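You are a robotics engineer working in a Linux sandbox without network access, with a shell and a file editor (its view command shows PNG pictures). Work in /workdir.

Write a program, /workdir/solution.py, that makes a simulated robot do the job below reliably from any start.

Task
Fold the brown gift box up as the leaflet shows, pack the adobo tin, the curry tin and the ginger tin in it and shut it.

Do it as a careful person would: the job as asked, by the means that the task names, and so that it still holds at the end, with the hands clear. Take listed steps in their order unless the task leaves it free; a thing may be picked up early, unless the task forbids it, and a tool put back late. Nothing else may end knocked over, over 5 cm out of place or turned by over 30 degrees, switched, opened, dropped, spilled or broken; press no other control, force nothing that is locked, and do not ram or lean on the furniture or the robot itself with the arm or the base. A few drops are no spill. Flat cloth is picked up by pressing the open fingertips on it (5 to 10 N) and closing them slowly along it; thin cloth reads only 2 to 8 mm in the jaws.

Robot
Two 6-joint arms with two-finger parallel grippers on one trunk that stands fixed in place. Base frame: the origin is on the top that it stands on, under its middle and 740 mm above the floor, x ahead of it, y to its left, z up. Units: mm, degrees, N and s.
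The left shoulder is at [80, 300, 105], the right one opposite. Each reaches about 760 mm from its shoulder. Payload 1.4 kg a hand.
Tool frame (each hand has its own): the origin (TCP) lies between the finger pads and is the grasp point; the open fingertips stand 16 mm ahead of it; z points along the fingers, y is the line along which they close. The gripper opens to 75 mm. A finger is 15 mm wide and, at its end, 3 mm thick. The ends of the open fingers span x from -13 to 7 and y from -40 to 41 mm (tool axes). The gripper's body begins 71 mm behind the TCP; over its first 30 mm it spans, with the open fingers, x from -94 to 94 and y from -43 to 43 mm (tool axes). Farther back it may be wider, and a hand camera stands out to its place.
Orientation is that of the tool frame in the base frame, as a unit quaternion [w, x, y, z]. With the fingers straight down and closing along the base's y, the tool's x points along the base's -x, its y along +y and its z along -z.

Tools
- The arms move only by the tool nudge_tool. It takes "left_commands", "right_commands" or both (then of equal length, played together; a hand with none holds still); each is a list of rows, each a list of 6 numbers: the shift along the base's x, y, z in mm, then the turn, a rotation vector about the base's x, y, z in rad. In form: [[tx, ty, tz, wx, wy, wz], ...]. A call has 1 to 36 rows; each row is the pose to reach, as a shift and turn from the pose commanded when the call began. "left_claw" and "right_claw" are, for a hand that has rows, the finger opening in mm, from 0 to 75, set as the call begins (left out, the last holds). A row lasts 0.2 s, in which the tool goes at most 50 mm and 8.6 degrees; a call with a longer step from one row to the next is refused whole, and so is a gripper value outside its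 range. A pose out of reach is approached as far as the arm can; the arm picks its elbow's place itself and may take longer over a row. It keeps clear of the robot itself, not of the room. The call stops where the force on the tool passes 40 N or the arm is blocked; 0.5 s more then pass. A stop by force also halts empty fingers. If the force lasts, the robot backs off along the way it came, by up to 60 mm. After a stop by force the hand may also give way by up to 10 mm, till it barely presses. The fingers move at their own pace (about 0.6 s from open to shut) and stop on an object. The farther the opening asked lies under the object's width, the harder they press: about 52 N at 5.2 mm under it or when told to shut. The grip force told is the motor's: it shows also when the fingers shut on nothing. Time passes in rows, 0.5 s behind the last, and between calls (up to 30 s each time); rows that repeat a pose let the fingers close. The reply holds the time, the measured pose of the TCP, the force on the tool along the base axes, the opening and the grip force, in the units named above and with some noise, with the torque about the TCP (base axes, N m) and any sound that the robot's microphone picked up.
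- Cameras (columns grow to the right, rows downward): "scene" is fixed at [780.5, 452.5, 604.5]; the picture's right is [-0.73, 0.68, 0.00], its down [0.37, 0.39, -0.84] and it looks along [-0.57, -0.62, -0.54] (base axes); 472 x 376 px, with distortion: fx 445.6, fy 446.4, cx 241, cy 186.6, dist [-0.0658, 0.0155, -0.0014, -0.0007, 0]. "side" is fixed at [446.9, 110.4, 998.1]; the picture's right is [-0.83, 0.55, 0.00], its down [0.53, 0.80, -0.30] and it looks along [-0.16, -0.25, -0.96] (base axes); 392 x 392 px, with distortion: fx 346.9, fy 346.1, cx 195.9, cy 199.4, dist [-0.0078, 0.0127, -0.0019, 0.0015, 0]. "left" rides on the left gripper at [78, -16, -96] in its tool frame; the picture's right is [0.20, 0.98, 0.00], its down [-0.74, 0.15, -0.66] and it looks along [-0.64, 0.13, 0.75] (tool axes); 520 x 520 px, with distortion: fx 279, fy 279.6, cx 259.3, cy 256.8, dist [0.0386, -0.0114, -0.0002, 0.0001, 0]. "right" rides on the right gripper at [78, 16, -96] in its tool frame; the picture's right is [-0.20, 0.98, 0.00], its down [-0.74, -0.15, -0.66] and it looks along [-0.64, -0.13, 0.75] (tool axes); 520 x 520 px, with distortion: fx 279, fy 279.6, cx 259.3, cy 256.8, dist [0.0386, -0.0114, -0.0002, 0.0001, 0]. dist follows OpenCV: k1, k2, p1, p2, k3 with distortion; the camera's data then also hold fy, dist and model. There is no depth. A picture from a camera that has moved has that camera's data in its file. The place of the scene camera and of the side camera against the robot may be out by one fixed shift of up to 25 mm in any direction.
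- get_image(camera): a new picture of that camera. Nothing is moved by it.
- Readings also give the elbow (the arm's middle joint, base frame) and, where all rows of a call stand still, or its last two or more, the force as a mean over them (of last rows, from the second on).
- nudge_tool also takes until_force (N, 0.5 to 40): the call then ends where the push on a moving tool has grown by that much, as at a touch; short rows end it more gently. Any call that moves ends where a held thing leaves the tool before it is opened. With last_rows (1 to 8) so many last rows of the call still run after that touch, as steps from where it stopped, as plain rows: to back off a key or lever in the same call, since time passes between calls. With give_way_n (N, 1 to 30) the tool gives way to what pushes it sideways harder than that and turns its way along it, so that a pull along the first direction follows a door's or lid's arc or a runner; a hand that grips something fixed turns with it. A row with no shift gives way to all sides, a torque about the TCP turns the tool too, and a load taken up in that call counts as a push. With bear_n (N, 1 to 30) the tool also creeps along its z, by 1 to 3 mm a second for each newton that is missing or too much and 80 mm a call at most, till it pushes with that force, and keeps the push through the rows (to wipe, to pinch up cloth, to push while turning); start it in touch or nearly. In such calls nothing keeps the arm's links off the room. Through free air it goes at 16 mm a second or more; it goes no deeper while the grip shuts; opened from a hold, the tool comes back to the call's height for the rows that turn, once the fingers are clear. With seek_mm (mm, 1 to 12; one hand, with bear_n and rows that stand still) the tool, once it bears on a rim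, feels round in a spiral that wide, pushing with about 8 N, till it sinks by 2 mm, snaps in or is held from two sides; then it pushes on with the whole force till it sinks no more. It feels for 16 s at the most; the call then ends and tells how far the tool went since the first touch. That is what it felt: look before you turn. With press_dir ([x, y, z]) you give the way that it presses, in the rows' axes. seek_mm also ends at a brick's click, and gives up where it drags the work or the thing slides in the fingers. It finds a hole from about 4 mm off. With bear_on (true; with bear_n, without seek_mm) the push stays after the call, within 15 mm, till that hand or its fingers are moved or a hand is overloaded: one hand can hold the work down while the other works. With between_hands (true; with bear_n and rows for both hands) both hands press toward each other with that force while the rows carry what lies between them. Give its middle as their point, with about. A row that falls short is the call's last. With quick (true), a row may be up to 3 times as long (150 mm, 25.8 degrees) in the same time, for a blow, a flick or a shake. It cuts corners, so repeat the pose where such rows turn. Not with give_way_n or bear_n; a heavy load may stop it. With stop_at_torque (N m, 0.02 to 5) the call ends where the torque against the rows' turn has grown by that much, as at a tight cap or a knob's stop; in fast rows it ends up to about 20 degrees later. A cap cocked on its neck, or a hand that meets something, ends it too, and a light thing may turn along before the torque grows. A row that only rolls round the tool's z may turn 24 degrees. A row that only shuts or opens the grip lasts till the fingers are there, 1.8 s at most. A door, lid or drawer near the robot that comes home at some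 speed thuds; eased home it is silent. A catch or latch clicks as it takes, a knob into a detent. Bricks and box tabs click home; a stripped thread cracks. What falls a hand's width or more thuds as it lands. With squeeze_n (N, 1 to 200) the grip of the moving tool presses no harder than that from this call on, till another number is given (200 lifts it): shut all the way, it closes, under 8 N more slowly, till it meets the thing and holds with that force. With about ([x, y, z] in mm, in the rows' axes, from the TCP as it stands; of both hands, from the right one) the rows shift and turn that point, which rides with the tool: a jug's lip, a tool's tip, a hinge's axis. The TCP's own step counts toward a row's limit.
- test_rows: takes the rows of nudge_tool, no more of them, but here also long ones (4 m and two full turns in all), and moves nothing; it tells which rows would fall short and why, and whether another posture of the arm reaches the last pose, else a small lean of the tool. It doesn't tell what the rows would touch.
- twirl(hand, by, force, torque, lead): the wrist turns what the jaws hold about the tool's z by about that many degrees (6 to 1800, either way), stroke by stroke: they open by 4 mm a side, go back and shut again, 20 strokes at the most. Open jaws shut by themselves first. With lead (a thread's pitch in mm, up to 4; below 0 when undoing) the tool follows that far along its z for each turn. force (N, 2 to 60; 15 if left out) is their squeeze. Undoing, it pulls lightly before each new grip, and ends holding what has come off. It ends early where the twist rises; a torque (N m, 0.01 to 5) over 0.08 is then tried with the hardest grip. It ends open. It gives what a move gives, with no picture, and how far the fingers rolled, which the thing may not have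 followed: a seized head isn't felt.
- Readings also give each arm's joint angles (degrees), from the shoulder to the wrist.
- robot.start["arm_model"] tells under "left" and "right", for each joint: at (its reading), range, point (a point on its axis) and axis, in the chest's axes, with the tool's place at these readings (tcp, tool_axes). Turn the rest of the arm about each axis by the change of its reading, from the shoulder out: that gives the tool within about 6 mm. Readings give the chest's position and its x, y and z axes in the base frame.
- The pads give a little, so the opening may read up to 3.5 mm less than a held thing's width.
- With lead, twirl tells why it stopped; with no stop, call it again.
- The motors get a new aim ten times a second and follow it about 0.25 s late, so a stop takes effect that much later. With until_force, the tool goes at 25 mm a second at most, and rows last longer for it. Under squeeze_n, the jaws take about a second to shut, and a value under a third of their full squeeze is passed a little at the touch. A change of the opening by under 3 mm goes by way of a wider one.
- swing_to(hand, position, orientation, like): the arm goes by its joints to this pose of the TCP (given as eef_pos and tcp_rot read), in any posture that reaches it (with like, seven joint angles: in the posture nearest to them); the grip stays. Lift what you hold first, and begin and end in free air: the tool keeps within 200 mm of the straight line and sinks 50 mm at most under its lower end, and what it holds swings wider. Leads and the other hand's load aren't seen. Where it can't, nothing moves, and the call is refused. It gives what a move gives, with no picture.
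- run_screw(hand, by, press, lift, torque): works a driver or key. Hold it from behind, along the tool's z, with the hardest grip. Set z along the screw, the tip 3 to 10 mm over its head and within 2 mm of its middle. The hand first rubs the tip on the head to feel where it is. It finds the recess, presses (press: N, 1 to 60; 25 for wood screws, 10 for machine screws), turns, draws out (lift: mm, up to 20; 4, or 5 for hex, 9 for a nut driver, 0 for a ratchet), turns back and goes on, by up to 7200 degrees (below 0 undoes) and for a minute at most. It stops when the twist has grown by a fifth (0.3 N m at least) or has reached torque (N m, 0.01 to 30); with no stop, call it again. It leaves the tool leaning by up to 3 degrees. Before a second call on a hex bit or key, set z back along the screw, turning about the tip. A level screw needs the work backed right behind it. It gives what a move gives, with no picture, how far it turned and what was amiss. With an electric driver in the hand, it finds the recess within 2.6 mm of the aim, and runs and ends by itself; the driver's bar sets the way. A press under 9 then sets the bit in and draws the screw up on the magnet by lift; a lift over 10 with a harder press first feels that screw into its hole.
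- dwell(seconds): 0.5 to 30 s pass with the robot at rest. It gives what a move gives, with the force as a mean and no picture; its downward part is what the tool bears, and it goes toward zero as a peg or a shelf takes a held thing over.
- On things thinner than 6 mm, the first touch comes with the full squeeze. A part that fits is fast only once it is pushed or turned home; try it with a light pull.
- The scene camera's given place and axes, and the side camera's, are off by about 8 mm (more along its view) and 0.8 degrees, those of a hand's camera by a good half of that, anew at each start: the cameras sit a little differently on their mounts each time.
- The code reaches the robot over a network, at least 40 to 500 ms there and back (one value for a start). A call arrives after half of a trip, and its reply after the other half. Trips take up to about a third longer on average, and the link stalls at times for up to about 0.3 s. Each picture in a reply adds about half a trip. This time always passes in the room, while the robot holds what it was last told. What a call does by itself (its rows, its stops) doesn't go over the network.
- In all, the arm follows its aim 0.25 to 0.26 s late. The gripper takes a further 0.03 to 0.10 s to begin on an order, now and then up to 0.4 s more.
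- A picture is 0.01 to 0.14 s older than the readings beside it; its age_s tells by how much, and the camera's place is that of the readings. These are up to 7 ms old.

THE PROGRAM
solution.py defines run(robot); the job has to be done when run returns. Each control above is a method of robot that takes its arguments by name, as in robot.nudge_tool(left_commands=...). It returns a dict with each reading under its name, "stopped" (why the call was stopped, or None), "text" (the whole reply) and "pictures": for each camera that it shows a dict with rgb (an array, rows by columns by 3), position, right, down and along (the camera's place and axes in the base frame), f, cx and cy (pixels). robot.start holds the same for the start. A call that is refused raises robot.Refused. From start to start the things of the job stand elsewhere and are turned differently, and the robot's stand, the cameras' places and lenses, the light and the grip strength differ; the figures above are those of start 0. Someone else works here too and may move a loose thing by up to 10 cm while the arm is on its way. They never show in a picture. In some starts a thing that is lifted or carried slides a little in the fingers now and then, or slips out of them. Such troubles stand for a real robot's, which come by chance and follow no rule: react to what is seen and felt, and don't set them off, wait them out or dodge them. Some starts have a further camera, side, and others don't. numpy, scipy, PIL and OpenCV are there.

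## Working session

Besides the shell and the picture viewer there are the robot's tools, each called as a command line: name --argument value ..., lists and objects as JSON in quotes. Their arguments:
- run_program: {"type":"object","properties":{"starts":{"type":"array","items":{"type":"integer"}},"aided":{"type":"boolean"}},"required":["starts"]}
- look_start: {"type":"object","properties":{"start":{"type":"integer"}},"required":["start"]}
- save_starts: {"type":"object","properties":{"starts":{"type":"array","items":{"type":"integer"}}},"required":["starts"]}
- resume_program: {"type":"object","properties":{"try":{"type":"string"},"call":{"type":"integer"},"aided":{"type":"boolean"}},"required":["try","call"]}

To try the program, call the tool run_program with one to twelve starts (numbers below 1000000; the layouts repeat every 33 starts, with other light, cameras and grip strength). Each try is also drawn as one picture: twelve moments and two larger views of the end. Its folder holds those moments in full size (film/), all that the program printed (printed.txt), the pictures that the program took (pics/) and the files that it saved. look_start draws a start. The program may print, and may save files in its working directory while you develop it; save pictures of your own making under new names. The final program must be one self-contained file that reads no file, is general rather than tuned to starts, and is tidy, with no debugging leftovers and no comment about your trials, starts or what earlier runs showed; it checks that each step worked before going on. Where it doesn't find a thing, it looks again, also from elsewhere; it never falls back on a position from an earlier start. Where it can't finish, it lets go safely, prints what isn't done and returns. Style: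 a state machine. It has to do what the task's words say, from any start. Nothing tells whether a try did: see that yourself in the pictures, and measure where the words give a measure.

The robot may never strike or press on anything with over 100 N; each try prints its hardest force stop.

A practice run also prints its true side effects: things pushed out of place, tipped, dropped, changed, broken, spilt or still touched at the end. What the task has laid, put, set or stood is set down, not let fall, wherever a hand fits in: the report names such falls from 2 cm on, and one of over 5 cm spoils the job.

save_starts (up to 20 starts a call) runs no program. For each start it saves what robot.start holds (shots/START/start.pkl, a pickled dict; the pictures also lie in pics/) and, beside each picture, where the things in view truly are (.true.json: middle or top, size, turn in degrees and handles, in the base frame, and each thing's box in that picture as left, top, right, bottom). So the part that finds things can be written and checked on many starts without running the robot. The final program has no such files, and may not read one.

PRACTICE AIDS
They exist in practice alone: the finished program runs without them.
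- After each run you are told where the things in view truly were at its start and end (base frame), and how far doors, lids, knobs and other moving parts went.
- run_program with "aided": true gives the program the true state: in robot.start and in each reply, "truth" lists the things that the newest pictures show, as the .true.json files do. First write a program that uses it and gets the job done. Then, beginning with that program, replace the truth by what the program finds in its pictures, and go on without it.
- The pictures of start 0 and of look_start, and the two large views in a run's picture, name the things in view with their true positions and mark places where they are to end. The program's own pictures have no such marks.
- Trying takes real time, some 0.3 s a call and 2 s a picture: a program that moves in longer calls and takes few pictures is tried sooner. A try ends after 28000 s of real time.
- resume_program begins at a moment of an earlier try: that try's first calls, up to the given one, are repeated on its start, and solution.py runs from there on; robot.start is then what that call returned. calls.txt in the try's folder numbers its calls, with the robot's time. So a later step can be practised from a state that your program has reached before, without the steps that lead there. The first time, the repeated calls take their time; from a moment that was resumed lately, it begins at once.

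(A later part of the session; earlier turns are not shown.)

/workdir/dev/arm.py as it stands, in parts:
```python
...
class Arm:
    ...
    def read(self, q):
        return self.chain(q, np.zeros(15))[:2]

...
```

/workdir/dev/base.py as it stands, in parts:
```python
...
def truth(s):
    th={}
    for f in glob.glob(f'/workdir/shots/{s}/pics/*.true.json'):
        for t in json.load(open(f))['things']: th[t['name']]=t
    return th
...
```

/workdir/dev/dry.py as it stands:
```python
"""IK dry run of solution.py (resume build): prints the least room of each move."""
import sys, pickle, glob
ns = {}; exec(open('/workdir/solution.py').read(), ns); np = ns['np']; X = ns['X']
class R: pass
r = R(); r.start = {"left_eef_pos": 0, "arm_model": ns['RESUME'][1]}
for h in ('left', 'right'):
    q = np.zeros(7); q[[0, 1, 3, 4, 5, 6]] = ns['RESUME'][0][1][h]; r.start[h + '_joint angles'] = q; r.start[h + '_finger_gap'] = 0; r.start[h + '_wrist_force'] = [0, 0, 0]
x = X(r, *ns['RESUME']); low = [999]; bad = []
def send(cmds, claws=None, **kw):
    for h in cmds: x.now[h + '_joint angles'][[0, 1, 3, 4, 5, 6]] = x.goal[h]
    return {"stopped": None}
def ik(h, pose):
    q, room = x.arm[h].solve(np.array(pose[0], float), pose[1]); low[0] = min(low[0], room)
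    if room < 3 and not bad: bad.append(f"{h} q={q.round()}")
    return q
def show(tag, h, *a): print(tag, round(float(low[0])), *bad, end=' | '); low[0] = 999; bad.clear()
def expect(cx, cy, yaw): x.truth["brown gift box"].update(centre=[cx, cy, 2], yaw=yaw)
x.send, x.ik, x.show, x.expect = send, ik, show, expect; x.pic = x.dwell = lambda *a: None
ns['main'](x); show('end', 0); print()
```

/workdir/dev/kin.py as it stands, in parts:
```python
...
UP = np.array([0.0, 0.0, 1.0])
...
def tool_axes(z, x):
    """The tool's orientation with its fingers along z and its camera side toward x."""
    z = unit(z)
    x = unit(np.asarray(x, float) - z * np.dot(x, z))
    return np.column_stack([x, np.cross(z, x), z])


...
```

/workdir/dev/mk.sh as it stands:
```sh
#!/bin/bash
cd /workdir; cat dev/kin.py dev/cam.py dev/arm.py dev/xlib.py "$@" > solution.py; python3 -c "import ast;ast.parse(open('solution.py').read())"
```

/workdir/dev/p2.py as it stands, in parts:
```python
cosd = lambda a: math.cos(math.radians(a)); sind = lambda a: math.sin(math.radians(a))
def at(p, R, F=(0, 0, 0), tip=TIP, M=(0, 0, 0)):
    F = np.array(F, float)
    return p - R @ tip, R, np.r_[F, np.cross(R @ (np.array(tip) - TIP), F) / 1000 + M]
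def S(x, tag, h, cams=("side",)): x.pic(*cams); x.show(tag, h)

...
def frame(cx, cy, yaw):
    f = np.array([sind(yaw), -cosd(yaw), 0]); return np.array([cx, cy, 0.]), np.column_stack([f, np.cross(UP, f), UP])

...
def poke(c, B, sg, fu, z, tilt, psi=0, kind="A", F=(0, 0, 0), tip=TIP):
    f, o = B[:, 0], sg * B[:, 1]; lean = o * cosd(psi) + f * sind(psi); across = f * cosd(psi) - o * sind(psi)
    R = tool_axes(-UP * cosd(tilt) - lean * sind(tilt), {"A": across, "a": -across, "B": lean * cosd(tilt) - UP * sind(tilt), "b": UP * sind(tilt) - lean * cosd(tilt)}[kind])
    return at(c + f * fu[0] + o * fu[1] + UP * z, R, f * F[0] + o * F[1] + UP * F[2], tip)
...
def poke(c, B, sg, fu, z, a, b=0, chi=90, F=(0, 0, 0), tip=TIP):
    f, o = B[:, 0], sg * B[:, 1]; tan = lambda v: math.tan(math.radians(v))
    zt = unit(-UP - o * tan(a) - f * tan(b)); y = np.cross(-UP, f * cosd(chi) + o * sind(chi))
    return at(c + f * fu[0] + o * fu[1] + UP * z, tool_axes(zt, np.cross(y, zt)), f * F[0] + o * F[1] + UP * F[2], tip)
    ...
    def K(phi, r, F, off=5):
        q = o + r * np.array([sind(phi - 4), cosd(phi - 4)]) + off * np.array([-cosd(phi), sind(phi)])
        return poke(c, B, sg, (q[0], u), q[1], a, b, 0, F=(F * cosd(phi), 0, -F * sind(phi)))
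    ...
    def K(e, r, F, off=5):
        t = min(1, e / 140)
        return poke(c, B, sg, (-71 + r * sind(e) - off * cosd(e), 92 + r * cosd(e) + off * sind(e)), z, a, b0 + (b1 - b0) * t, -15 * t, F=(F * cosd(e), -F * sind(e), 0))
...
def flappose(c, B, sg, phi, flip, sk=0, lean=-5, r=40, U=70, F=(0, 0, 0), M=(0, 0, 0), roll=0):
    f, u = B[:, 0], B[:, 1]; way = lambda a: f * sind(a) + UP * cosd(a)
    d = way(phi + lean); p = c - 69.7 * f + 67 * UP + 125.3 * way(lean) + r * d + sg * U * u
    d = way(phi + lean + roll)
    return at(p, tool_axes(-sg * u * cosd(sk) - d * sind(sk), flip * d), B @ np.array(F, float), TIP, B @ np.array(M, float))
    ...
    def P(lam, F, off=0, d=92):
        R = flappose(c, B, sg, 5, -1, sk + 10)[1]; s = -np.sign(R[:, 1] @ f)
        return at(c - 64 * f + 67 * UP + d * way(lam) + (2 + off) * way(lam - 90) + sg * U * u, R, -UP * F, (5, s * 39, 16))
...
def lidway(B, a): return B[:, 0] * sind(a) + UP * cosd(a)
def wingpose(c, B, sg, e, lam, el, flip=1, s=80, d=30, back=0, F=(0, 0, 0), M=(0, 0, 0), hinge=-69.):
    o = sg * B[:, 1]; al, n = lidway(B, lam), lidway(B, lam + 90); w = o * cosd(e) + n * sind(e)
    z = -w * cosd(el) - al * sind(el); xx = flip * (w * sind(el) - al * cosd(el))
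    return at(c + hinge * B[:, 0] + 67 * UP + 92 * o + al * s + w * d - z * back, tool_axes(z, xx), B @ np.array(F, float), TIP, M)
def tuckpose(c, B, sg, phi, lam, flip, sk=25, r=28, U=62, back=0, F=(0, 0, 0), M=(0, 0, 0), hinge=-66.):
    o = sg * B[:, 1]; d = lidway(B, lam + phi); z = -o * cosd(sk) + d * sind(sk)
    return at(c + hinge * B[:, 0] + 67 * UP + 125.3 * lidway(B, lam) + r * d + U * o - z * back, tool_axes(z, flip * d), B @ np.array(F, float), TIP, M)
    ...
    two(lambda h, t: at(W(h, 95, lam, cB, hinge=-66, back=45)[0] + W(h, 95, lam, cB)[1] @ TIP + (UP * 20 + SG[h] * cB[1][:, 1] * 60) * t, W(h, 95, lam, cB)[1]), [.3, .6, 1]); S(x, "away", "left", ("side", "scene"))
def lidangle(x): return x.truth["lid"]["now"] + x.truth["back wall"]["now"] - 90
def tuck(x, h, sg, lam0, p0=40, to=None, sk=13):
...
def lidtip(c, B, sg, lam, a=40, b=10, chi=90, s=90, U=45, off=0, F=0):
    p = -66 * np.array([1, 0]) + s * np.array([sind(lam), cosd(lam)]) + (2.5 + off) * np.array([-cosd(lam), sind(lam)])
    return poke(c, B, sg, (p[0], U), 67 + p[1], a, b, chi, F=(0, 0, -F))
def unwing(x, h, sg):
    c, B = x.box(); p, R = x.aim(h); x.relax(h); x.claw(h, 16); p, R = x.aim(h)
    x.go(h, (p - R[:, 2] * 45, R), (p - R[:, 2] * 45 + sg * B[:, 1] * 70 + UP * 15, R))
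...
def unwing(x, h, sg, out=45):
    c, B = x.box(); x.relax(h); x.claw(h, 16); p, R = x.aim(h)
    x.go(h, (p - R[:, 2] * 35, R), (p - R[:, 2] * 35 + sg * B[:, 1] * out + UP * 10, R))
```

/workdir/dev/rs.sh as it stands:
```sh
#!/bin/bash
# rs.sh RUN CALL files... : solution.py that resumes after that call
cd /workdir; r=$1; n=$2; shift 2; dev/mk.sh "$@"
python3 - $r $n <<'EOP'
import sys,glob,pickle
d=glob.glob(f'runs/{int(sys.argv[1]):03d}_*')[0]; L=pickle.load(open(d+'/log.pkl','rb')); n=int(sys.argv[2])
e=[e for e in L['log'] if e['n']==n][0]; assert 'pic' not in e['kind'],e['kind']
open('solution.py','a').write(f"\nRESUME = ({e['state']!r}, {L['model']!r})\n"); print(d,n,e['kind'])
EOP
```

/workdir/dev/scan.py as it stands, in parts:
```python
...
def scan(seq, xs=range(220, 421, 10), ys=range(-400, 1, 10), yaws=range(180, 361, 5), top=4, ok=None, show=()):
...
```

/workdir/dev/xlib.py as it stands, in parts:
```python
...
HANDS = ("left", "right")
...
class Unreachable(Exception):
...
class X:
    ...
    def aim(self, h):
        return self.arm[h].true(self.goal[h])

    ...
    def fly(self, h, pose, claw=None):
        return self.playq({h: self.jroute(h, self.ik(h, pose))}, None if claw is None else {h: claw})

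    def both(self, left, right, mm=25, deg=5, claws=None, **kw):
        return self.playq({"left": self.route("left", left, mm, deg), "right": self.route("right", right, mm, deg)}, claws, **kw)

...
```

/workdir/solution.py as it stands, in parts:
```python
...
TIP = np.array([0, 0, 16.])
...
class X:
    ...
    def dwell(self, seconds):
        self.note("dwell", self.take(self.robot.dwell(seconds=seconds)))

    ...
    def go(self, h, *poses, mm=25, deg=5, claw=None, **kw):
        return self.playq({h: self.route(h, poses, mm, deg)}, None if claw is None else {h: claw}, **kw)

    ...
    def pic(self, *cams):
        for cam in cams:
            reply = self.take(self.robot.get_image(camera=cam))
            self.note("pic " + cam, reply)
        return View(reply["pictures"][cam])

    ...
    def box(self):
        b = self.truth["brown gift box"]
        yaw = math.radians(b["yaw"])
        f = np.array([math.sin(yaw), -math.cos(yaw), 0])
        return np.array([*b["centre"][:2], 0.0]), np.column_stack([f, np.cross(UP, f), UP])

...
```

resume_program --try "072_start24" --call 387 --aided true

```text
start 24: the program ran to its end; ended at 819 s after 38 calls; force stops 0; side effects: gift box flap is still touched; picture: runs/073_start24/film.png
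truly, at the start (base frame, mm): brown gift box middle [325.0, 6.0, 2.0], turned 112.0 degrees; adobo tin middle [277.0, 308.0, 17.0], turned 20.0 degrees; brown gift box inside top [321.0, 4.0, 3.0], turned 112.0 degrees; curry tin middle [234.0, 385.0, 17.0], turned 29.0 degrees; ginger tin middle [192.0, 462.0, 17.0], turned 38.0 degrees; brown gift box left inner wall middle [401.0, -187.0, 2.0], turned to 0.0 degrees (shut 90.0, open 0.0); brown gift box left wall top middle [388.0, -154.0, 2.0], turned to 0.0 degrees (shut 90.0, open 0.0); brown gift box left outer wall middle [375.0, -121.0, 2.0], turned to 0.0 degrees (shut 90.0, open 0.0); brown gift box left back ear middle [284.0, -149.0, 2.0], turned to 0.0 degrees (shut 90.0, open 0.0); brown gift box left front ear middle [461.0, -79.0, 2.0], turned to -0.0 degrees (shut 90.0, open 0.0); white tin board middle [234.0, 385.0, 4.0], turned 29.0 degrees; brown gift box left lid wing middle [189.0, -173.0, 2.0], turned to 0.0 degrees (shut 90.0, open 0.0); brown gift box back wall middle [235.0, -30.0, 2.0], turned to -0.0 degrees (shut 90.0, open 0.0); brown gift box front wall middle [414.0, 41.0, 2.0], turned to 0.0 degrees (shut 90.0, open 0.0); brown gift box lid middle [147.0, -65.0, 2.0], turned to -0.0 degrees (shut 90.0, open 0.0); brown gift box tuck flap middle [62.0, -99.0, 2.0], turned to -0.0 degrees (shut 90.0, open 0.0)
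truly, at the end (base frame, mm): brown gift box middle [473.0, -114.0, 87.0], turned -98.0 degrees; adobo tin middle [446.0, -169.0, 35.0], turned 93.0 degrees; brown gift box inside top [472.0, -114.0, 91.0], turned -98.0 degrees; curry tin middle [445.0, -119.0, 46.0], turned 84.0 degrees; ginger tin middle [452.0, -71.0, 58.0], turned 79.0 degrees; brown gift box left lid wing middle [393.0, -13.0, 119.0], turned to 87.7 degrees (shut 90.0, open 0.0); brown gift box right lid wing middle [368.0, -192.0, 76.0], turned to 87.8 degrees (shut 90.0, open 0.0); brown gift box tuck flap middle [299.0, -82.0, 59.0], turned to 8.1 degrees (shut 90.0, open 0.0); brown gift box lid middle [366.0, -105.0, 116.0], turned to 42.7 degrees (shut 90.0, open 0.0); brown gift box left wall top middle [422.0, -9.0, 116.0], turned to 84.4 degrees (shut 90.0, open 0.0); brown gift box right wall top middle [395.0, -202.0, 70.0], turned to 87.6 degrees (shut 90.0, open 0.0); brown gift box left front ear middle [451.0, -4.0, 76.0], turned to 89.5 degrees (shut 90.0, open 0.0); brown gift box right inner wall middle [427.0, -203.0, 68.0], turned to 91.8 degrees (shut 90.0, open 0.0); brown gift box back wall middle [445.0, -125.0, 151.0], turned to 91.2 degrees (shut 90.0, open 0.0); brown gift box left inner wall middle [453.0, -17.0, 112.0], turned to 95.0 degrees (shut 90.0, open 0.0); brown gift box right outer wall middle [427.0, -209.0, 66.0], turned to 89.6 degrees (shut 90.0, open 0.0)
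truly, parts that move: brown gift box left inner wall turns from 90 (shut) to 0 (open) degrees: 0 at the start, 0 to 95 on the way, 95 at the end; brown gift box left wall top turns from 90 (shut) to 0 (open) degrees: 0 at the start, 0 to 84.4 on the way, 84.4 at the end; brown gift box left outer wall turns from 90 (shut) to 0 (open) degrees: 0 at the start, 0 to 89.6 on the way, 89.6 at the end; brown gift box left back ear turns from 90 (shut) to 0 (open) degrees: 0 at the start, 0 to 89.6 on the way, 89.6 at the end; brown gift box left front ear turns from 90 (shut) to 0 (open) degrees: -0 at the start, -0 to 89.6 on the way, 89.5 at the end; brown gift box left lid wing turns from 90 (shut) to 0 (open) degrees: 0 at the start, 0 to 96.9 on the way, 87.7 at the end; brown gift box back wall turns from 90 (shut) to 0 (open) degrees: -0 at the start, -0 to 91.2 on the way, 91.2 at the end; brown gift box front wall turns from 90 (shut) to 0 (open) degrees: 0 at the start, 0 to 84.3 on the way, 84.3 at the end
392 60 r tip=[ 43.5  40.1 130.6] err=[6.9 1.5 0.5] rot=[ 0. -1. -1.] gap=0 box 370,-144,2 y-93 t0 bw=91 fw=84 lbe=90 lfe=90 liw=95 llw=88 low=90 lwt=84 l=60 rbe=90 rfe=90 riw=91 rlw=88 row=90 rwt=88 tf=-1
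397 at flap l tip=[ 75.4 -68.9 140.6] err=[ 1.2  0.  -1.9] rot=[-0.  0. -0.] gap=50 box 371,-145,2 y-93 t0 bw=91 fw=84 lbe=90 lfe=90 liw=95 llw=88 low=90 lwt=84 l=61 rbe=90 rfe=90 riw=91 rlw=88 row=90 rwt=88 tf=-1
400 flap grip l tip=[112.6 -68.6 127.4] err=[-1.5  0.1 -1.4] rot=[-0. -1.  0.] gap=2 box 394,-163,21 y-102 t17 bw=91 fw=84 lbe=90 lfe=90 liw=95 llw=88 low=90 lwt=84 l=60 rbe=90 rfe=90 riw=91 rlw=88 row=90 rwt=88 tf=6
404 flap bent l tip=[146.8 -84.   74.6] err=[  6.5  -6.  -19.7] rot=[-3. -5.  1.] gap=2 box 458,-161,143 y-94 t98 bw=91 fw=84 lbe=90 lfe=90 liw=95 llw=88 low=90 lwt=84 l=49 rbe=90 rfe=90 riw=91 rlw=88 row=90 rwt=88 tf=15
408 flap in l tip=[147.1 -84.3  56.8] err=[  6.8  -7.  -18.5] rot=[-3. -6.  1.] gap=2 box 450,-160,125 y-94 t98 bw=91 fw=84 lbe=90 lfe=90 liw=95 llw=88 low=90 lwt=84 l=49 rbe=90 rfe=90 riw=91 rlw=88 row=90 rwt=88 tf=15
413 flap free l tip=[165.6 -82.4  81.5] err=[ 1.4 -1.5 -7.5] rot=[-1. -1.  1.] gap=11 box 472,-115,90 y-97 t85 bw=91 fw=84 lbe=90 lfe=90 liw=95 llw=88 low=90 lwt=84 l=43 rbe=90 rfe=90 riw=92 rlw=88 row=90 rwt=88 tf=8
417 pressed r tip=[178.4 107.3  26.3] err=[ 43.4  28.  -41.3] rot=[  8. -12.  -2.] gap=0 box 471,-117,88 y-98 t85 bw=91 fw=84 lbe=90 lfe=90 liw=95 llw=88 low=90 lwt=84 l=44 rbe=90 rfe=90 riw=92 rlw=88 row=90 rwt=88 tf=7
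421 shut r tip=[135.7  83.2 141.4] err=[-1.7 -0.5  1.9] rot=[-0.  1. -0.] gap=0 box 474,-113,86 y-98 t83 bw=91 fw=84 lbe=90 lfe=90 liw=95 llw=88 low=90 lwt=84 l=44 rbe=90 rfe=90 riw=92 rlw=88 row=90 rwt=88 tf=8
425 later l tip=[169.  -81.2  81.4] err=[ 2.6 -4.3 -7.7] rot=[-1. -1.  1.] gap=12 box 473,-114,87 y-98 t84 bw=91 fw=84 lbe=90 lfe=90 liw=95 llw=88 low=90 lwt=84 l=43 rbe=90 rfe=90 riw=92 rlw=88 row=90 rwt=88 tf=8
```

```bash
cd /workdir; cat >> dev/p2.py <<'EOF'
def presslid(x, g, sg, wait=0):
    c, B = x.box(); L = lambda l, s=108, **k: lidtip(c, B, sg, l, 40, 22, s=s, U=35, **k)
    x.go(g, L(80, F=2), L(90, F=3), L(91, F=8), mm=8); S(x, "pressed", g, ("side", "scene"))
    if wait: x.dwell(wait)
    x.go(g, L(88, off=0), L(70, off=15), L(66, off=30)); S(x, "lid free", g, ("side", "scene"))
def tuck(x, h, g, sg, lam0=58, p0=15, sk=13):
    c, B = x.box(); K = lambda u, z, F=0: poke(c, B, -sg, (-20, u), z, 50, 20, 0, F=(0, 0, -F))
    x.go(g, poke(c, B, -sg, (-10, 130), 130, 45, 20, 45), K(135, 85), K(112, 75), K(97, 74), mm=15); x.go(g, K(97, 69, 3), K(97, 68, 9), mm=4); S(x, "holder", g, ("side", "scene", g))
    c, B = x.box(); lam0 = lidangle(x)
    T = lambda phi, lam, **k: tuckpose(c, B, sg, phi, lam, 1, sk, **{"r": 33, "U": 68, **k})
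    R = tuckpose(c, B, sg, p0, lam0, 1, 5)[1]; tip = T(0, lam0); tip = tip[0] + tip[1] @ TIP; o = sg * B[:, 1]
    x.go(h, poke(c, B, sg, (60, 150), 130, 55, 55, -40), at(tip + o * 55, R), claw=50); x.go(h, at(tip, R)); S(x, "at flap", h, ("side", "scene", h))
    x.go(h, T(p0, lam0), claw=0, squeeze_n=200, mm=6, hold=4); S(x, "flap grip", h, ("side", "scene"))
    x.go(h, *[T(p, l, M=(0, .13, 0)) for p, l in ((45, 60), (65, 58), (85, 58), (110, 58))]); S(x, "flap bent", h, ("side", "scene", h))
    x.go(h, *[T(p, l, M=(0, .13, 0)) for p, l in ((105, 64), (102, 68), (99, 71))], mm=6); S(x, "flap in", h, ("side", "scene", h))
    x.go(h, T(93, 71), claw=12); x.go(h, T(93, 71, back=60), mm=10); S(x, "flap free", h, ("side", "scene", h))
    x.go(g, K(97, 72), K(125, 85), poke(c, B, -sg, (0, 110), 135, 45, 20, 45)); S(x, "unheld", g); c, B = x.box()
    x.go(g, lidtip(c, B, -sg, 68, 40, 22, s=108, U=35, off=20), lidtip(c, B, -sg, 72, 40, 22, s=108, U=35)); presslid(x, g, -sg)
EOF
cat > dev/e41.py <<'EOF'
def main(x):
    x.pic("side"); N = "right"; F = "left"; c, B = x.box()
    L = lambda l, s, **k: lidtip(c, B, 1, l, 40, 22, s=s, U=35, **k)
    x.go(N, L(52, 121, F=2), L(60, 110, F=2), mm=6); presslid(x, N, 1, 10)
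    tuck(x, F, N, -1)
    x.dwell(20); S(x, "later", F, ("side", "scene", F))
EOF
dev/rs.sh 72 387 dev/p2.py dev/e41.py; sed -i 's/^def lidangle(x): return x.truth/def lidangle(x): return 68 if x.pic.__name__ == "<lambda>" else x.truth/' solution.py; python3 dev/dry.py
```

```text
runs/072_start24 387 nudge
pressed 34 | lid free 34 | holder 24 | at flap 6 | flap grip 6 | flap bent 12 | flap in 29 | flap free 20 | unheld 27 | pressed 30 | lid free 34 | later 999 | end 999 | 
```

resume_program --try "072_start24" --call 387 --aided true

```text
start 24: the program ran to its end; ended at 850 s after 48 calls; force stops 0; side effects: gift box on the floor; picture: runs/074_start24/film.png
truly, at the start (base frame, mm): brown gift box middle [325.0, 6.0, 2.0], turned 112.0 degrees; adobo tin middle [277.0, 308.0, 17.0], turned 20.0 degrees; brown gift box inside top [321.0, 4.0, 3.0], turned 112.0 degrees; curry tin middle [234.0, 385.0, 17.0], turned 29.0 degrees; ginger tin middle [192.0, 462.0, 17.0], turned 38.0 degrees; brown gift box left inner wall middle [401.0, -187.0, 2.0], turned to 0.0 degrees (shut 90.0, open 0.0); brown gift box left wall top middle [388.0, -154.0, 2.0], turned to 0.0 degrees (shut 90.0, open 0.0); brown gift box left outer wall middle [375.0, -121.0, 2.0], turned to 0.0 degrees (shut 90.0, open 0.0); brown gift box left back ear middle [284.0, -149.0, 2.0], turned to 0.0 degrees (shut 90.0, open 0.0); brown gift box left front ear middle [461.0, -79.0, 2.0], turned to -0.0 degrees (shut 90.0, open 0.0); white tin board middle [234.0, 385.0, 4.0], turned 29.0 degrees; brown gift box left lid wing middle [189.0, -173.0, 2.0], turned to 0.0 degrees (shut 90.0, open 0.0); brown gift box back wall middle [235.0, -30.0, 2.0], turned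 to -0.0 degrees (shut 90.0, open 0.0); brown gift box front wall middle [414.0, 41.0, 2.0], turned to 0.0 degrees (shut 90.0, open 0.0); brown gift box lid middle [147.0, -65.0, 2.0], turned to -0.0 degrees (shut 90.0, open 0.0); brown gift box tuck flap middle [62.0, -99.0, 2.0], turned to -0.0 degrees (shut 90.0, open 0.0)
truly, at the end (base frame, mm): brown gift box middle [628.0, 39.0, -675.0], turned -131.0 degrees; brown gift box inside top [629.0, 37.0, -679.0], turned -131.0 degrees; white tin board middle [232.0, 387.0, 4.0], turned 30.0 degrees
truly, parts that move: brown gift box left inner wall turns from 90 (shut) to 0 (open) degrees: 0 at the start, 0 to 95 on the way, 95 at the end; brown gift box left wall top turns from 90 (shut) to 0 (open) degrees: 0 at the start, 0 to 84.4 on the way, 84.3 at the end; brown gift box left outer wall turns from 90 (shut) to 0 (open) degrees: 0 at the start, 0 to 89.6 on the way, 89.6 at the end; brown gift box left back ear turns from 90 (shut) to 0 (open) degrees: 0 at the start, 0 to 89.6 on the way, 89.6 at the end; brown gift box left front ear turns from 90 (shut) to 0 (open) degrees: -0 at the start, -0 to 89.5 on the way, 89.5 at the end; brown gift box left lid wing turns from 90 (shut) to 0 (open) degrees: 0 at the start, 0 to 89 on the way, 88.4 at the end; brown gift box back wall turns from 90 (shut) to 0 (open) degrees: -0 at the start, -0 to 91.2 on the way, 91.2 at the end; brown gift box front wall turns from 90 (shut) to 0 (open) degrees: 0 at the start, 0 to 84.4 on the way, 84.4 at the end
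lbe=90 lfe=90 liw=95 llw=89 low=90 lwt=84 l=89 rbe=90 rfe=90 riw=91 rlw=89 row=90 rwt=88 tf=-7
396 lid free r tip=[ 35.1  38.3 136.4] err=[-0.5 -2.2 -4.2] rot=[ 0. -0. -0.] gap=0 box 385,-137,2 y-91 t0 bw=91 fw=84 lbe=90 lfe=90 liw=95 llw=89 low=90 lwt=84 l=70 rbe=90 rfe=90 riw=91 rlw=89 row=90 rwt=88 tf=-3
401 holder r tip=[-16.9 102.7  68.7] err=[0.4 1.3 0.7] rot=[ 1. -0. -0.] gap=0 box 386,-133,2 y-90 t0 bw=91 fw=84 lbe=90 lfe=90 liw=95 llw=89 low=90 lwt=84 l=70 rbe=90 rfe=90 riw=91 rlw=89 row=90 rwt=88 tf=-3
406 at flap l tip=[ 84.8 -68.  119.8] err=[ 0.5 -0.   0.2] rot=[0. 0. 0.] gap=50 box 387,-133,2 y-90 t0 bw=91 fw=84 lbe=90 lfe=90 liw=95 llw=88 low=90 lwt=84 l=66 rbe=90 rfe=90 riw=91 rlw=88 row=90 rwt=88 tf=-3
409 flap grip l tip=[101.8 -67.9 109.7] err=[-4.6 -1.1 -1.5] rot=[-0. -1.  2.] gap=2 box 397,-146,11 y-98 t9 bw=91 fw=84 lbe=90 lfe=90 liw=95 llw=89 low=90 lwt=84 l=66 rbe=90 rfe=90 riw=91 rlw=89 row=90 rwt=88 tf=4
413 flap bent l tip=[133.5 -81.9  79.7] err=[  7.7  -6.3 -21.5] rot=[-3. -6.  1.] gap=2 box 462,-145,134 y-92 t87 bw=91 fw=84 lbe=90 lfe=90 liw=95 llw=88 low=90 lwt=84 l=62 rbe=90 rfe=90 riw=91 rlw=88 row=90 rwt=88 tf=10
417 flap in l tip=[131.8 -81.8  55.8] err=[  8.9  -7.1 -19.5] rot=[-3. -6.  1.] gap=2 box 448,-144,116 y-92 t89 bw=91 fw=84 lbe=90 lfe=90 liw=95 llw=88 low=90 lwt=84 l=62 rbe=90 rfe=90 riw=91 rlw=88 row=90 rwt=88 tf=10
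422 flap free l tip=[139.5 -79.   83.9] err=[ 0.1 -1.  -5.1] rot=[-0. -1.  1.] gap=12 box 457,-101,88 y-97 t74 bw=91 fw=84 lbe=90 lfe=90 liw=95 llw=88 low=90 lwt=84 l=62 rbe=90 rfe=90 riw=92 rlw=88 row=90 rwt=88 tf=6
424 unheld r tip=[ 51.4 149.9 135.4] err=[-0.8  0.4  0.4] rot=[ 0. -0. -0.] gap=0 box 456,-101,89 y-97 t74 bw=91 fw=84 lbe=90 lfe=90 liw=95 llw=88 low=90 lwt=84 l=62 rbe=90 rfe=90 riw=92 rlw=88 row=90 rwt=88 tf=6
   !! 426 ['heard: thud, thud, thud']
428 pressed r tip=[ 50.8 243.9  31.5] err=[  6.2  29.2 -36.2] rot=[ 9. -2. -2.] gap=0 box 628,39,-675 y-131 t84 bw=91 fw=84 lbe=90 lfe=90 liw=95 llw=88 low=90 lwt=84 l=61 rbe=90 rfe=90 riw=92 rlw=88 row=90 rwt=87 tf=5
431 lid free r tip=[ 32.9 197.9 138.4] err=[ 0.8  1.9 -2.2] rot=[ 0.  0. -0.] gap=0 box 628,39,-675 y-131 t84 bw=91 fw=84 lbe=90 lfe=90 liw=95 llw=88 low=90 lwt=84 l=61 rbe=90 rfe=90 riw=92 rlw=88 row=90 rwt=87 tf=5
435 later l tip=[202.1 229.8  82.6] err=[ 5.7 -1.3 -6.4] rot=[ 1. -2.  1.] gap=12 box 628,39,-675 y-131 t84 bw=91 fw=84 lbe=90 lfe=90 liw=95 llw=88 low=90 lwt=84 l=61 rbe=90 rfe=90 riw=92 rlw=88 row=90 rwt=87 tf=5
```

```bash
cd /workdir; cat >> dev/p2.py <<'EOF'
def tuck(x, h, g, sg, lam0=70, p0=17, sk=13):
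    c, B = x.box(); K = lambda l, **k: lidtip(c, B, -sg, l, 42, 10, s=42, U=55, **k)
    x.go(g, K(70, off=25), K(70, F=1), mm=12); S(x, "holder", g, ("side", "scene", g))
    c, B = x.box()
    T = lambda phi, lam, **k: tuckpose(c, B, sg, phi, lam, 1, sk, **{"r": 33, "U": 68, **k})
    R = T(p0, lam0)[1]; tip = T(0, lam0); tip = tip[0] + tip[1] @ TIP; o = sg * B[:, 1]
    x.go(h, poke(c, B, sg, (70, 160), 120, 55, 55, -40), at(tip + o * 55, R), claw=50); x.go(h, at(tip, R)); S(x, "at flap", h, ("side", "scene", h))
    x.go(h, T(p0 / 2, lam0)[:1] + (R,), claw=0, squeeze_n=200, mm=6, hold=4); S(x, "flap grip", h, ("side", "scene"))
    def two(seq, F, **k):
        a = [[T(p, l, M=(0, .13, 0), F=(0, 0, F * .33)) for p, l in seq], [K(l, F=F) for p, l in seq]]
        x.both(*a[::1 if h == "left" else -1], mm=40, deg=9, **k)
    two([(p0, 70)] * 3, 7); S(x, "loaded", h); x.show("", g)
    two(list(zip(np.linspace(p0, 110, 20), np.maximum(58, np.linspace(70, 45, 20))))[1:], 7); S(x, "flap bent", h, ("side", "scene", h)); x.show("", g)
    two([(108, 61), (105, 64), (103, 67), (101, 69), (99, 71)], 7); S(x, "flap in", h, ("side", "scene", h))
    x.go(g, K(72, F=4)); x.go(h, T(93, 71), claw=12); x.go(h, T(93, 71, back=60), mm=10); S(x, "flap free", h, ("side", "scene", h))
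    if x.truth["brown gift box"]["tilt"] > 10: raise Unreachable("tipped")
    x.go(g, K(72, off=30)); S(x, "unheld", g); c, B = x.box()
    x.go(g, lidtip(c, B, -sg, 68, 40, 22, s=108, U=35, off=20), lidtip(c, B, -sg, 72, 40, 22, s=108, U=35)); presslid(x, g, -sg)
EOF
cat > dev/e41.py <<'EOF'
def main(x):
    x.pic("side"); N = "right"; F = "left"; c, B = x.box()
    tuck(x, F, N, -1)
    x.dwell(20); S(x, "later", F, ("side", "scene", F))
EOF
dev/rs.sh 74 394 dev/p2.py dev/e41.py;  python3 dev/dry.py
```

```text
runs/074_start24 394 nudge
holder 34 | at flap 5 | flap grip 11 | loaded 10 |  999 | flap bent 15 |  999 | flap in 31 | flap free 22 | unheld 33 | pressed 38 | lid free 39 | later 999 | end 999 | 
```

resume_program --try "074_start24" --call 394 --aided true

```text
start 24: the program ran to its end; ended at 846 s after 42 calls; force stops 0; side effects: gift box flap is still touched; picture: runs/075_start24/film.png
truly, at the start (base frame, mm): brown gift box middle [325.0, 6.0, 2.0], turned 112.0 degrees; adobo tin middle [277.0, 308.0, 17.0], turned 20.0 degrees; brown gift box inside top [321.0, 4.0, 3.0], turned 112.0 degrees; curry tin middle [234.0, 385.0, 17.0], turned 29.0 degrees; ginger tin middle [192.0, 462.0, 17.0], turned 38.0 degrees; brown gift box left inner wall middle [401.0, -187.0, 2.0], turned to 0.0 degrees (shut 90.0, open 0.0); brown gift box left wall top middle [388.0, -154.0, 2.0], turned to 0.0 degrees (shut 90.0, open 0.0); brown gift box left outer wall middle [375.0, -121.0, 2.0], turned to 0.0 degrees (shut 90.0, open 0.0); brown gift box left back ear middle [284.0, -149.0, 2.0], turned to 0.0 degrees (shut 90.0, open 0.0); brown gift box left front ear middle [461.0, -79.0, 2.0], turned to -0.0 degrees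 (shut 90.0, open 0.0); white tin board middle [234.0, 385.0, 4.0], turned 29.0 degrees; brown gift box left lid wing middle [189.0, -173.0, 2.0], turned to 0.0 degrees (shut 90.0, open 0.0); brown gift box back wall middle [235.0, -30.0, 2.0], turned to -0.0 degrees (shut 90.0, open 0.0); brown gift box front wall middle [414.0, 41.0, 2.0], turned to 0.0 degrees (shut 90.0, open 0.0); brown gift box lid middle [147.0, -65.0, 2.0], turned to -0.0 degrees (shut 90.0, open 0.0); brown gift box tuck flap middle [62.0, -99.0, 2.0], turned to -0.0 degrees (shut 90.0, open 0.0)
truly, at the end (base frame, mm): brown gift box middle [390.0, -87.0, 3.0], turned -93.0 degrees; adobo tin middle [369.0, -133.0, 13.0], turned -129.0 degrees; brown gift box left lid wing middle [390.0, 5.0, 62.0], turned to 88.7 degrees (shut 90.0, open 0.0); brown gift box left wall top middle [396.0, 13.0, 69.0], turned to 84.3 degrees (shut 90.0, open 0.0); brown gift box lid middle [392.0, -88.0, 85.0], turned to 73.3 degrees (shut 90.0, open 0.0); brown gift box left outer wall middle [396.0, 16.0, 37.0], turned to 89.6 degrees (shut 90.0, open 0.0); brown gift box tuck flap middle [314.0, -83.0, 79.0], turned to 64.6 degrees (shut 90.0, open 0.0); brown gift box right wall top middle [384.0, -187.0, 67.0], turned to 88.2 degrees (shut 90.0, open 0.0); brown gift box right lid wing middle [380.0, -179.0, 60.0], turned to 88.7 degrees (shut 90.0, open 0.0); brown gift box front wall middle [326.0, -83.0, 35.0], turned to 88.9 degrees (shut 90.0, open 0.0); brown gift box right inner wall middle [384.0, -183.0, 35.0], turned to 91.2 degrees (shut 90.0, open 0.0); brown gift box right outer wall middle [384.0, -190.0, 34.0], turned to 89.6 degrees (shut 90.0, open 0.0); brown gift box back wall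 middle [453.0, -91.0, 36.0], turned to 91.2 degrees (shut 90.0, open 0.0); white tin board middle [232.0, 387.0, 4.0], turned 30.0 degrees
truly, parts that move: brown gift box left inner wall turns from 90 (shut) to 0 (open) degrees: 0 at the start, 0 to 95 on the way, 95 at the end; brown gift box left wall top turns from 90 (shut) to 0 (open) degrees: 0 at the start, 0 to 84.4 on the way, 84.3 at the end; brown gift box left outer wall turns from 90 (shut) to 0 (open) degrees: 0 at the start, 0 to 89.6 on the way, 89.6 at the end; brown gift box left back ear turns from 90 (shut) to 0 (open) degrees: 0 at the start, 0 to 89.6 on the way, 89.6 at the end; brown gift box left front ear turns from 90 (shut) to 0 (open) degrees: -0 at the start, -0 to 89.6 on the way, 89.6 at the end; brown gift box left lid wing turns from 90 (shut) to 0 (open) degrees: 0 at the start, 0 to 89 on the way, 88.7 at the end; brown gift box back wall turns from 90 (shut) to 0 (open) degrees: -0 at the start, -0 to 91.2 on the way, 91.2 at the end; brown gift box front wall turns from 90 (shut) to 0 (open) degrees: 0 at the start, 0 to 89.2 on the way, 88.9 at the end
2  0.8] rot=[ 0.  1. -1.] gap=50 box 386,-141,2 y-90 t0 bw=91 fw=84 lbe=90 lfe=90 liw=95 llw=89 low=90 lwt=84 l=71 rbe=90 rfe=90 riw=91 rlw=89 row=90 rwt=88 tf=-3
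407 flap grip l tip=[ 87.3 -72.2 113.2] err=[ 0.8  0.2 -2.7] rot=[-0. -1. -0.] gap=2 box 386,-143,3 y-92 t1 bw=91 fw=84 lbe=90 lfe=90 liw=95 llw=89 low=90 lwt=84 l=68 rbe=90 rfe=90 riw=91 rlw=89 row=90 rwt=88 tf=16
409 loaded l tip=[ 87.  -72.2 113.3] err=[-0.1  0.3  1.7] rot=[-1. -3. -0.] gap=2 box 386,-143,3 y-92 t1 bw=91 fw=84 lbe=90 lfe=90 liw=95 llw=89 low=90 lwt=84 l=68 rbe=90 rfe=90 riw=91 rlw=89 row=90 rwt=88 tf=14
409  r tip=[-36.7  49.6  81.7] err=[-9.5  1.1 -2. ] rot=[ 1.  2. -0.] gap=0 box 386,-143,3 y-92 t1 bw=91 fw=84 lbe=90 lfe=90 liw=95 llw=89 low=90 lwt=84 l=68 rbe=90 rfe=90 riw=91 rlw=89 row=90 rwt=88 tf=14
413 flap bent l tip=[ 68.  -69.1  86.6] err=[ 19.4  -2.5 -14.5] rot=[ -2. -10.  -1.] gap=2 box 383,-138,10 y-94 t5 bw=91 fw=86 lbe=90 lfe=90 liw=95 llw=89 low=90 lwt=84 l=72 rbe=90 rfe=90 riw=91 rlw=89 row=90 rwt=88 tf=82
413  r tip=[-39.9  58.   84.1] err=[-3.4  5.9 -7.2] rot=[ 2.  0. -1.] gap=0 box 383,-138,10 y-94 t5 bw=91 fw=86 lbe=90 lfe=90 liw=95 llw=89 low=90 lwt=84 l=72 rbe=90 rfe=90 riw=91 rlw=89 row=90 rwt=88 tf=82
417 flap in l tip=[ 69.  -71.8  78.6] err=[11.4 -4.7  3.3] rot=[ 0. -8. -1.] gap=2 box 382,-138,8 y-93 t3 bw=91 fw=88 lbe=90 lfe=90 liw=95 llw=89 low=90 lwt=84 l=71 rbe=90 rfe=90 riw=91 rlw=89 row=90 rwt=88 tf=85
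423 flap free l tip=[ 71.7 -78.2  83. ] err=[ 3.9 -1.2 -6.1] rot=[-1. -2.  0.] gap=12 box 393,-90,4 y-93 t2 bw=91 fw=89 lbe=90 lfe=90 liw=95 llw=89 low=90 lwt=84 l=69 rbe=90 rfe=90 riw=91 rlw=89 row=90 rwt=88 tf=71
425 unheld r tip=[-32.3 101.6 116.6] err=[0.2 0.6 5.8] rot=[ 0.  1. -0.] gap=0 box 393,-90,4 y-93 t2 bw=91 fw=89 lbe=90 lfe=90 liw=95 llw=89 low=90 lwt=84 l=69 rbe=90 rfe=90 riw=91 rlw=89 row=90 rwt=88 tf=71
429 pressed r tip=[17.8 30.8 88.7] err=[-23.   -8.1  21.1] rot=[-2.  6. -1.] gap=0 box 390,-86,3 y-93 t1 bw=91 fw=89 lbe=90 lfe=90 liw=95 llw=89 low=90 lwt=84 l=75 rbe=90 rfe=90 riw=91 rlw=89 row=90 rwt=88 tf=62
432 lid free r tip=[ 18.5  38.1 136.5] err=[ 0.3 -0.9 -4.2] rot=[ 0. -0. -0.] gap=0 box 390,-86,4 y-93 t1 bw=91 fw=89 lbe=90 lfe=90 liw=95 llw=89 low=90 lwt=84 l=75 rbe=90 rfe=90 riw=91 rlw=89 row=90 rwt=88 tf=63
436 later l tip=[ 73.2 -79.   77.7] err=[  8.6  -4.8 -11.3] rot=[-1. -3.  1.] gap=13 box 390,-87,3 y-93 t1 bw=91 fw=89 lbe=90 lfe=90 liw=95 llw=89 low=90 lwt=84 l=73 rbe=90 rfe=90 riw=91 rlw=89 row=90 rwt=88 tf=65
```

```bash
cd /workdir
cat >> dev/p2.py <<'EOF'
def roofpose(c, B, lam, phi, r=38, t=None, U=0, a=0, flip=1, lift=0, F=(0, 0, 0), gap=None):
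    t = 90 + lam + phi / 2 if t is None else t; g = 2 * r * cosd(phi / 2) + 3 if gap is None else gap
    z = lidway(B, t) * cosd(a) - B[:, 1] * sind(a); R = tool_axes(z, flip * B[:, 1]); s = np.sign(R[:, 1] @ lidway(B, t - 90))
    p = c - 66 * B[:, 0] + 67 * UP + 125.3 * lidway(B, lam) + r * lidway(B, lam + phi) + 2 * lidway(B, lam + phi - 90) + U * B[:, 1] - z * lift
    return at(p, R, B @ np.array(F, float), (0, s * g / 2, 16))
EOF
cat > tmp/s12.py <<'EOF'
exec(open('/workdir/dev/scan.py').read())
xs=range(280,381,10); ys=range(-220,-149,10); yaws=range(235,300,5)
for lam in (35,40):
 res={}
 for h,sg in (('right',1),('left',-1)):
    for el in (35,40,45,50,55):
        def seq(x):
            c,B=x.box(); flip=1; k=dict(d=40,s=68)
            x.go(h, wingpose(c,B,sg,25,-5,el,flip,d=70,s=85), *[wingpose(c,B,sg,e,-5,el,flip,**k) for e in (25,60,97)], *[wingpose(c,B,sg,97,l,el,flip,**k) for l in (15,30,lam)], wingpose(c,B,sg,97,lam,el,flip,back=30,**k))
        G,m=scan(seq,xs,ys,yaws,top=0); res[h,el]=m
 A=[(k,v) for k,v in res.items() if k[0]=='right']; Bq=[(k,v) for k,v in res.items() if k[0]=='left']
 a=np.array([v for k,v in A]); b=np.array([v for k,v in Bq]); mw=np.minimum(a.max(0),b.max(0))
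 for j in np.argsort(-mw)[:9:3]: print(lam,G[j],int(mw[j]),A[a[:,j].argmax()][0],Bq[b[:,j].argmax()][0])
show=[(360,-150,252),(330,-150,265),(310,-150,268)]
for sk in (0,15):
  def seq(x):
    c,B=x.box(); x.go('left',*[flappose(c,B,-1,p,-1,sk,r=36,U=U) for p,U in ((0,130),(0,64),(50,64),(110,64),(60,130))])
  print('gflap',sk); scan(seq,xs,ys,yaws,top=1,show=show)
for h,a,flip in (('right',0,1),('right',0,-1),('right',15,1),('left',-25,-1),('left',-25,1)):
  def seq(x):
    c,B=x.box(); x.go(h,roofpose(c,B,40,58,t=182,lift=20,a=a,flip=flip)); x.show('pre',0); x.go(h,*[roofpose(c,B,l,p,t=max(182,90+l+p/2),a=a,flip=flip) for l,p in ((50,75),(59,112),(70,103))])
  print('roof',h,a,flip); scan(seq,xs,ys,yaws,top=0,show=show[:1]+[(365,-150,262)])
EOF
time python3 tmp/s12.py
```

```text
35 [ 380. -150.  250.] 19 ('right', 55) ('left', 40)
35 [ 370. -160.  245.] 18 ('right', 55) ('left', 35)
35 [ 360. -160.  245.] 18 ('right', 55) ('left', 35)
40 [ 380. -150.  250.] 17 ('right', 55) ('left', 40)
40 [ 370. -150.  250.] 15 ('right', 55) ('left', 40)
40 [ 360. -150.  250.] 14 ('right', 55) ('left', 45)
gflap 0
[ 330 -210  285] 12 end:13
[ 360 -150  252] 0 end:1
[ 330 -150  265] 12 end:13
[ 310 -150  268] 12 end:13
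gflap 15
[ 320 -200  255] 17 end:18
[ 360 -150  252] -77 end:-77
[ 330 -150  265] 16 end:16
[ 310 -150  268] 14 end:15
roof right 0 1
[ 360 -150  252] -6 pre:-7 end:7
[ 365 -150  262] -5 pre:-6 end:8
roof right 0 -1
[ 360 -150  252] -28 pre:-14 end:-29
[ 365 -150  262] -12 pre:-3 end:-12
roof right 15 1
[ 360 -150  252] 7 pre:7 end:20
[ 365 -150  262] 5 pre:5 end:18
roof left -25 -1
[ 360 -150  252] -74 pre:-75 end:-21
[ 365 -150  262] -68 pre:-68 end:-19
roof left -25 1
[ 360 -150  252] -3 pre:-2 end:-4
[ 365 -150  262] -15 pre:-14 end:-15
real	0m0.621s
user	0m0.707s
sys	0m0.036s
```

```bash
cd /workdir; cat >> dev/p2.py <<'EOF'
def gflap(x, h, sg, p1=108, back=58, sk=8):
    c, B = x.box(); P = lambda *a, **k: flappose(c, B, sg, *a, flip=-1, sk=sk, r=36, **{"U": 64, **k})
    def T(phi, M): return P(phi, lean=-4, F=(-M / 150, 0, -M / 35), M=(0, M / 1000, 0))
    x.fly(h, P(0, U=150)[:2], claw=50); x.go(h, P(0)); x.go(h, P(0), claw=0, squeeze_n=200, hold=4); S(x, "flap grip", h)
    x.go(h, *[T(p, 4.4 * min(p, max(27, .33 * p))) for p in np.arange(p1, 0, -15)[::-1]]); S(x, "flap bent", h, ("side", "scene", h))
    x.go(h, *[T(p, 3 * max(0, p - back)) for p in np.linspace(p1, back, 5)[1:]]); x.go(h, P(back), claw=50); x.go(h, P(back, U=150)); S(x, "flap off", h)
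def wings(x, elL=42, elR=52, lam=40, to=None, e1=98):
    c, B = x.box(); EL = {"left": elL, "right": elR}; SG = {"left": -1, "right": 1}; y0 = x.truth["brown gift box"]["yaw"] % 360
    st = lambda t: frame(*(np.array([c[0], c[1], y0]) * (1 - t) + np.array(to) * t))
    def W(h, e, l, t=0, **k): return wingpose(*st(t), SG[h], e, l, EL[h], **{"d": 39, "s": 68, **k})
    def two(f, ts, **k): return x.both([f("left", t) for t in ts], [f("right", t) for t in ts], mm=40, deg=8, **k)
    def pre(h, d, s, off):
        R = W(h, 28, -5)[1]; p, R0, _ = W(h, 0, -5, d=d, s=s); return at(p + R0 @ TIP + B[:, 0] * off, R)
    for h in HANDS: x.fly(h, pre(h, 90, 80, 14)[:2], claw=70)
    two(lambda h, t: pre(h, 90 - 54 * t, 80 - 12 * t, 14 - 4 * t), np.linspace(0, 1, 5)[1:]); S(x, "at wings", "left", ("side", "scene", "left", "right"))
    two(lambda h, t: W(h, 25, -5), [0, 0, 0, 0], claws={"left": 0, "right": 0}, squeeze_n=200); S(x, "gripped", "left", ("side", "scene"))
    two(lambda h, t: W(h, 25 + (e1 - 25) * t, -5, t * .7), np.linspace(0, 1, 16)[1:]); S(x, "folded", "left", ("side", "scene", "left", "right"))
    two(lambda h, t: W(h, e1, -5 + (lam + 5) * t, .7 + .3 * t, hinge=-69 + 3 * min(1, t * 2), F=(0, 0, -2.5)), np.linspace(0, 1, 13)[1:]); x.expect(*to); S(x, "lid down", "left", ("side", "scene", "left", "right"))
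def roof(x, h, g, U=20, a=22):
    x.go(g, (*x.aim(g), -UP * 5)); unwing(x, h, 1); S(x, "N off", h); c, B = x.box()
    Q = lambda l, p, **k: roofpose(c, B, l, p, **{"t": max(182, 90 + l + p / 2), "U": U, "a": a, **k})
    x.go(h, poke(c, B, 1, (30, 140), 165, 15, 45, 20), Q(40, 58, gap=66, lift=25, U=120, a=30), claw=66); x.go(h, Q(40, 58, gap=66, lift=22)); x.go(h, Q(40, 62, gap=66, F=(0, 0, -1)), mm=8); S(x, "on roof", h, ("side", "scene", h))
    unwing(x, g, -1); S(x, "F off", g); c, B = x.box()
    x.go(h, Q(45, 70, gap=66, F=(0, 0, -2)), Q(50, 76, gap=66, F=(0, 0, -2)), mm=8); S(x, "50/76", h, ("side", "scene", h, g))
    for l, p in ((54, 88), (57, 100), (59, 112)):
        x.go(h, Q(l, p, F=(0, 0, -1.5)), claw=2 * 38 * cosd(p / 2), mm=8, hold=1); S(x, f"{l}/{p}", h, ("side", "scene", h, g))
    x.go(h, *[Q(l, 112, F=(0, 0, -1.5), t=205) for l in (64, 69)], mm=6); S(x, "in", h, ("side", "scene", h, g))
    x.go(h, Q(69, 100, t=200, gap=56, r=32), claw=56, mm=6); S(x, "open", h, ("side", "scene", h, g))
    x.go(h, Q(69, 100, t=200, gap=56, r=32, lift=50)); S(x, "up", h, ("side", "scene", h, g)); c, B = x.box()
    x.go(h, lidtip(c, B, 1, 66, 40, 22, s=108, U=35, off=25), claw=0); x.go(h, lidtip(c, B, 1, 70, 40, 22, s=108, U=35)); presslid(x, h, 1)
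EOF
cat > dev/e42.py <<'EOF'
def main(x):
    x.pic("side"); N = "right"; F = "left"
    c, B = x.box(); x.fly(N, poke(c, B, 1, (-20, 200), 150, 35, 25, 45)[:2])
    x.fly(F, poke(c, B, -1, (-20, 200), 170, 65, 10, 90)[:2])
    gflap(x, F, -1)
    wings(x, to=(362, -150, 253))
    roof(x, N, F)
    x.dwell(20); S(x, "later", F, ("side", "scene", F))
EOF
dev/rs.sh 67 343 dev/p2.py dev/e42.py;  python3 dev/dry.py
```

```text
runs/067_start24 343 nudge
flap grip 12 | flap bent 16 | flap off 20 | at wings 10 | gripped 18 | folded 22 | lid down 14 | N off 15 | on roof 5 | F off 26 | 50/76 21 | 54/88 31 | 57/100 39 | 59/112 47 | in 43 | open 45 | up 38 | pressed 30 | lid free 31 | later 999 | end 999 | 
```

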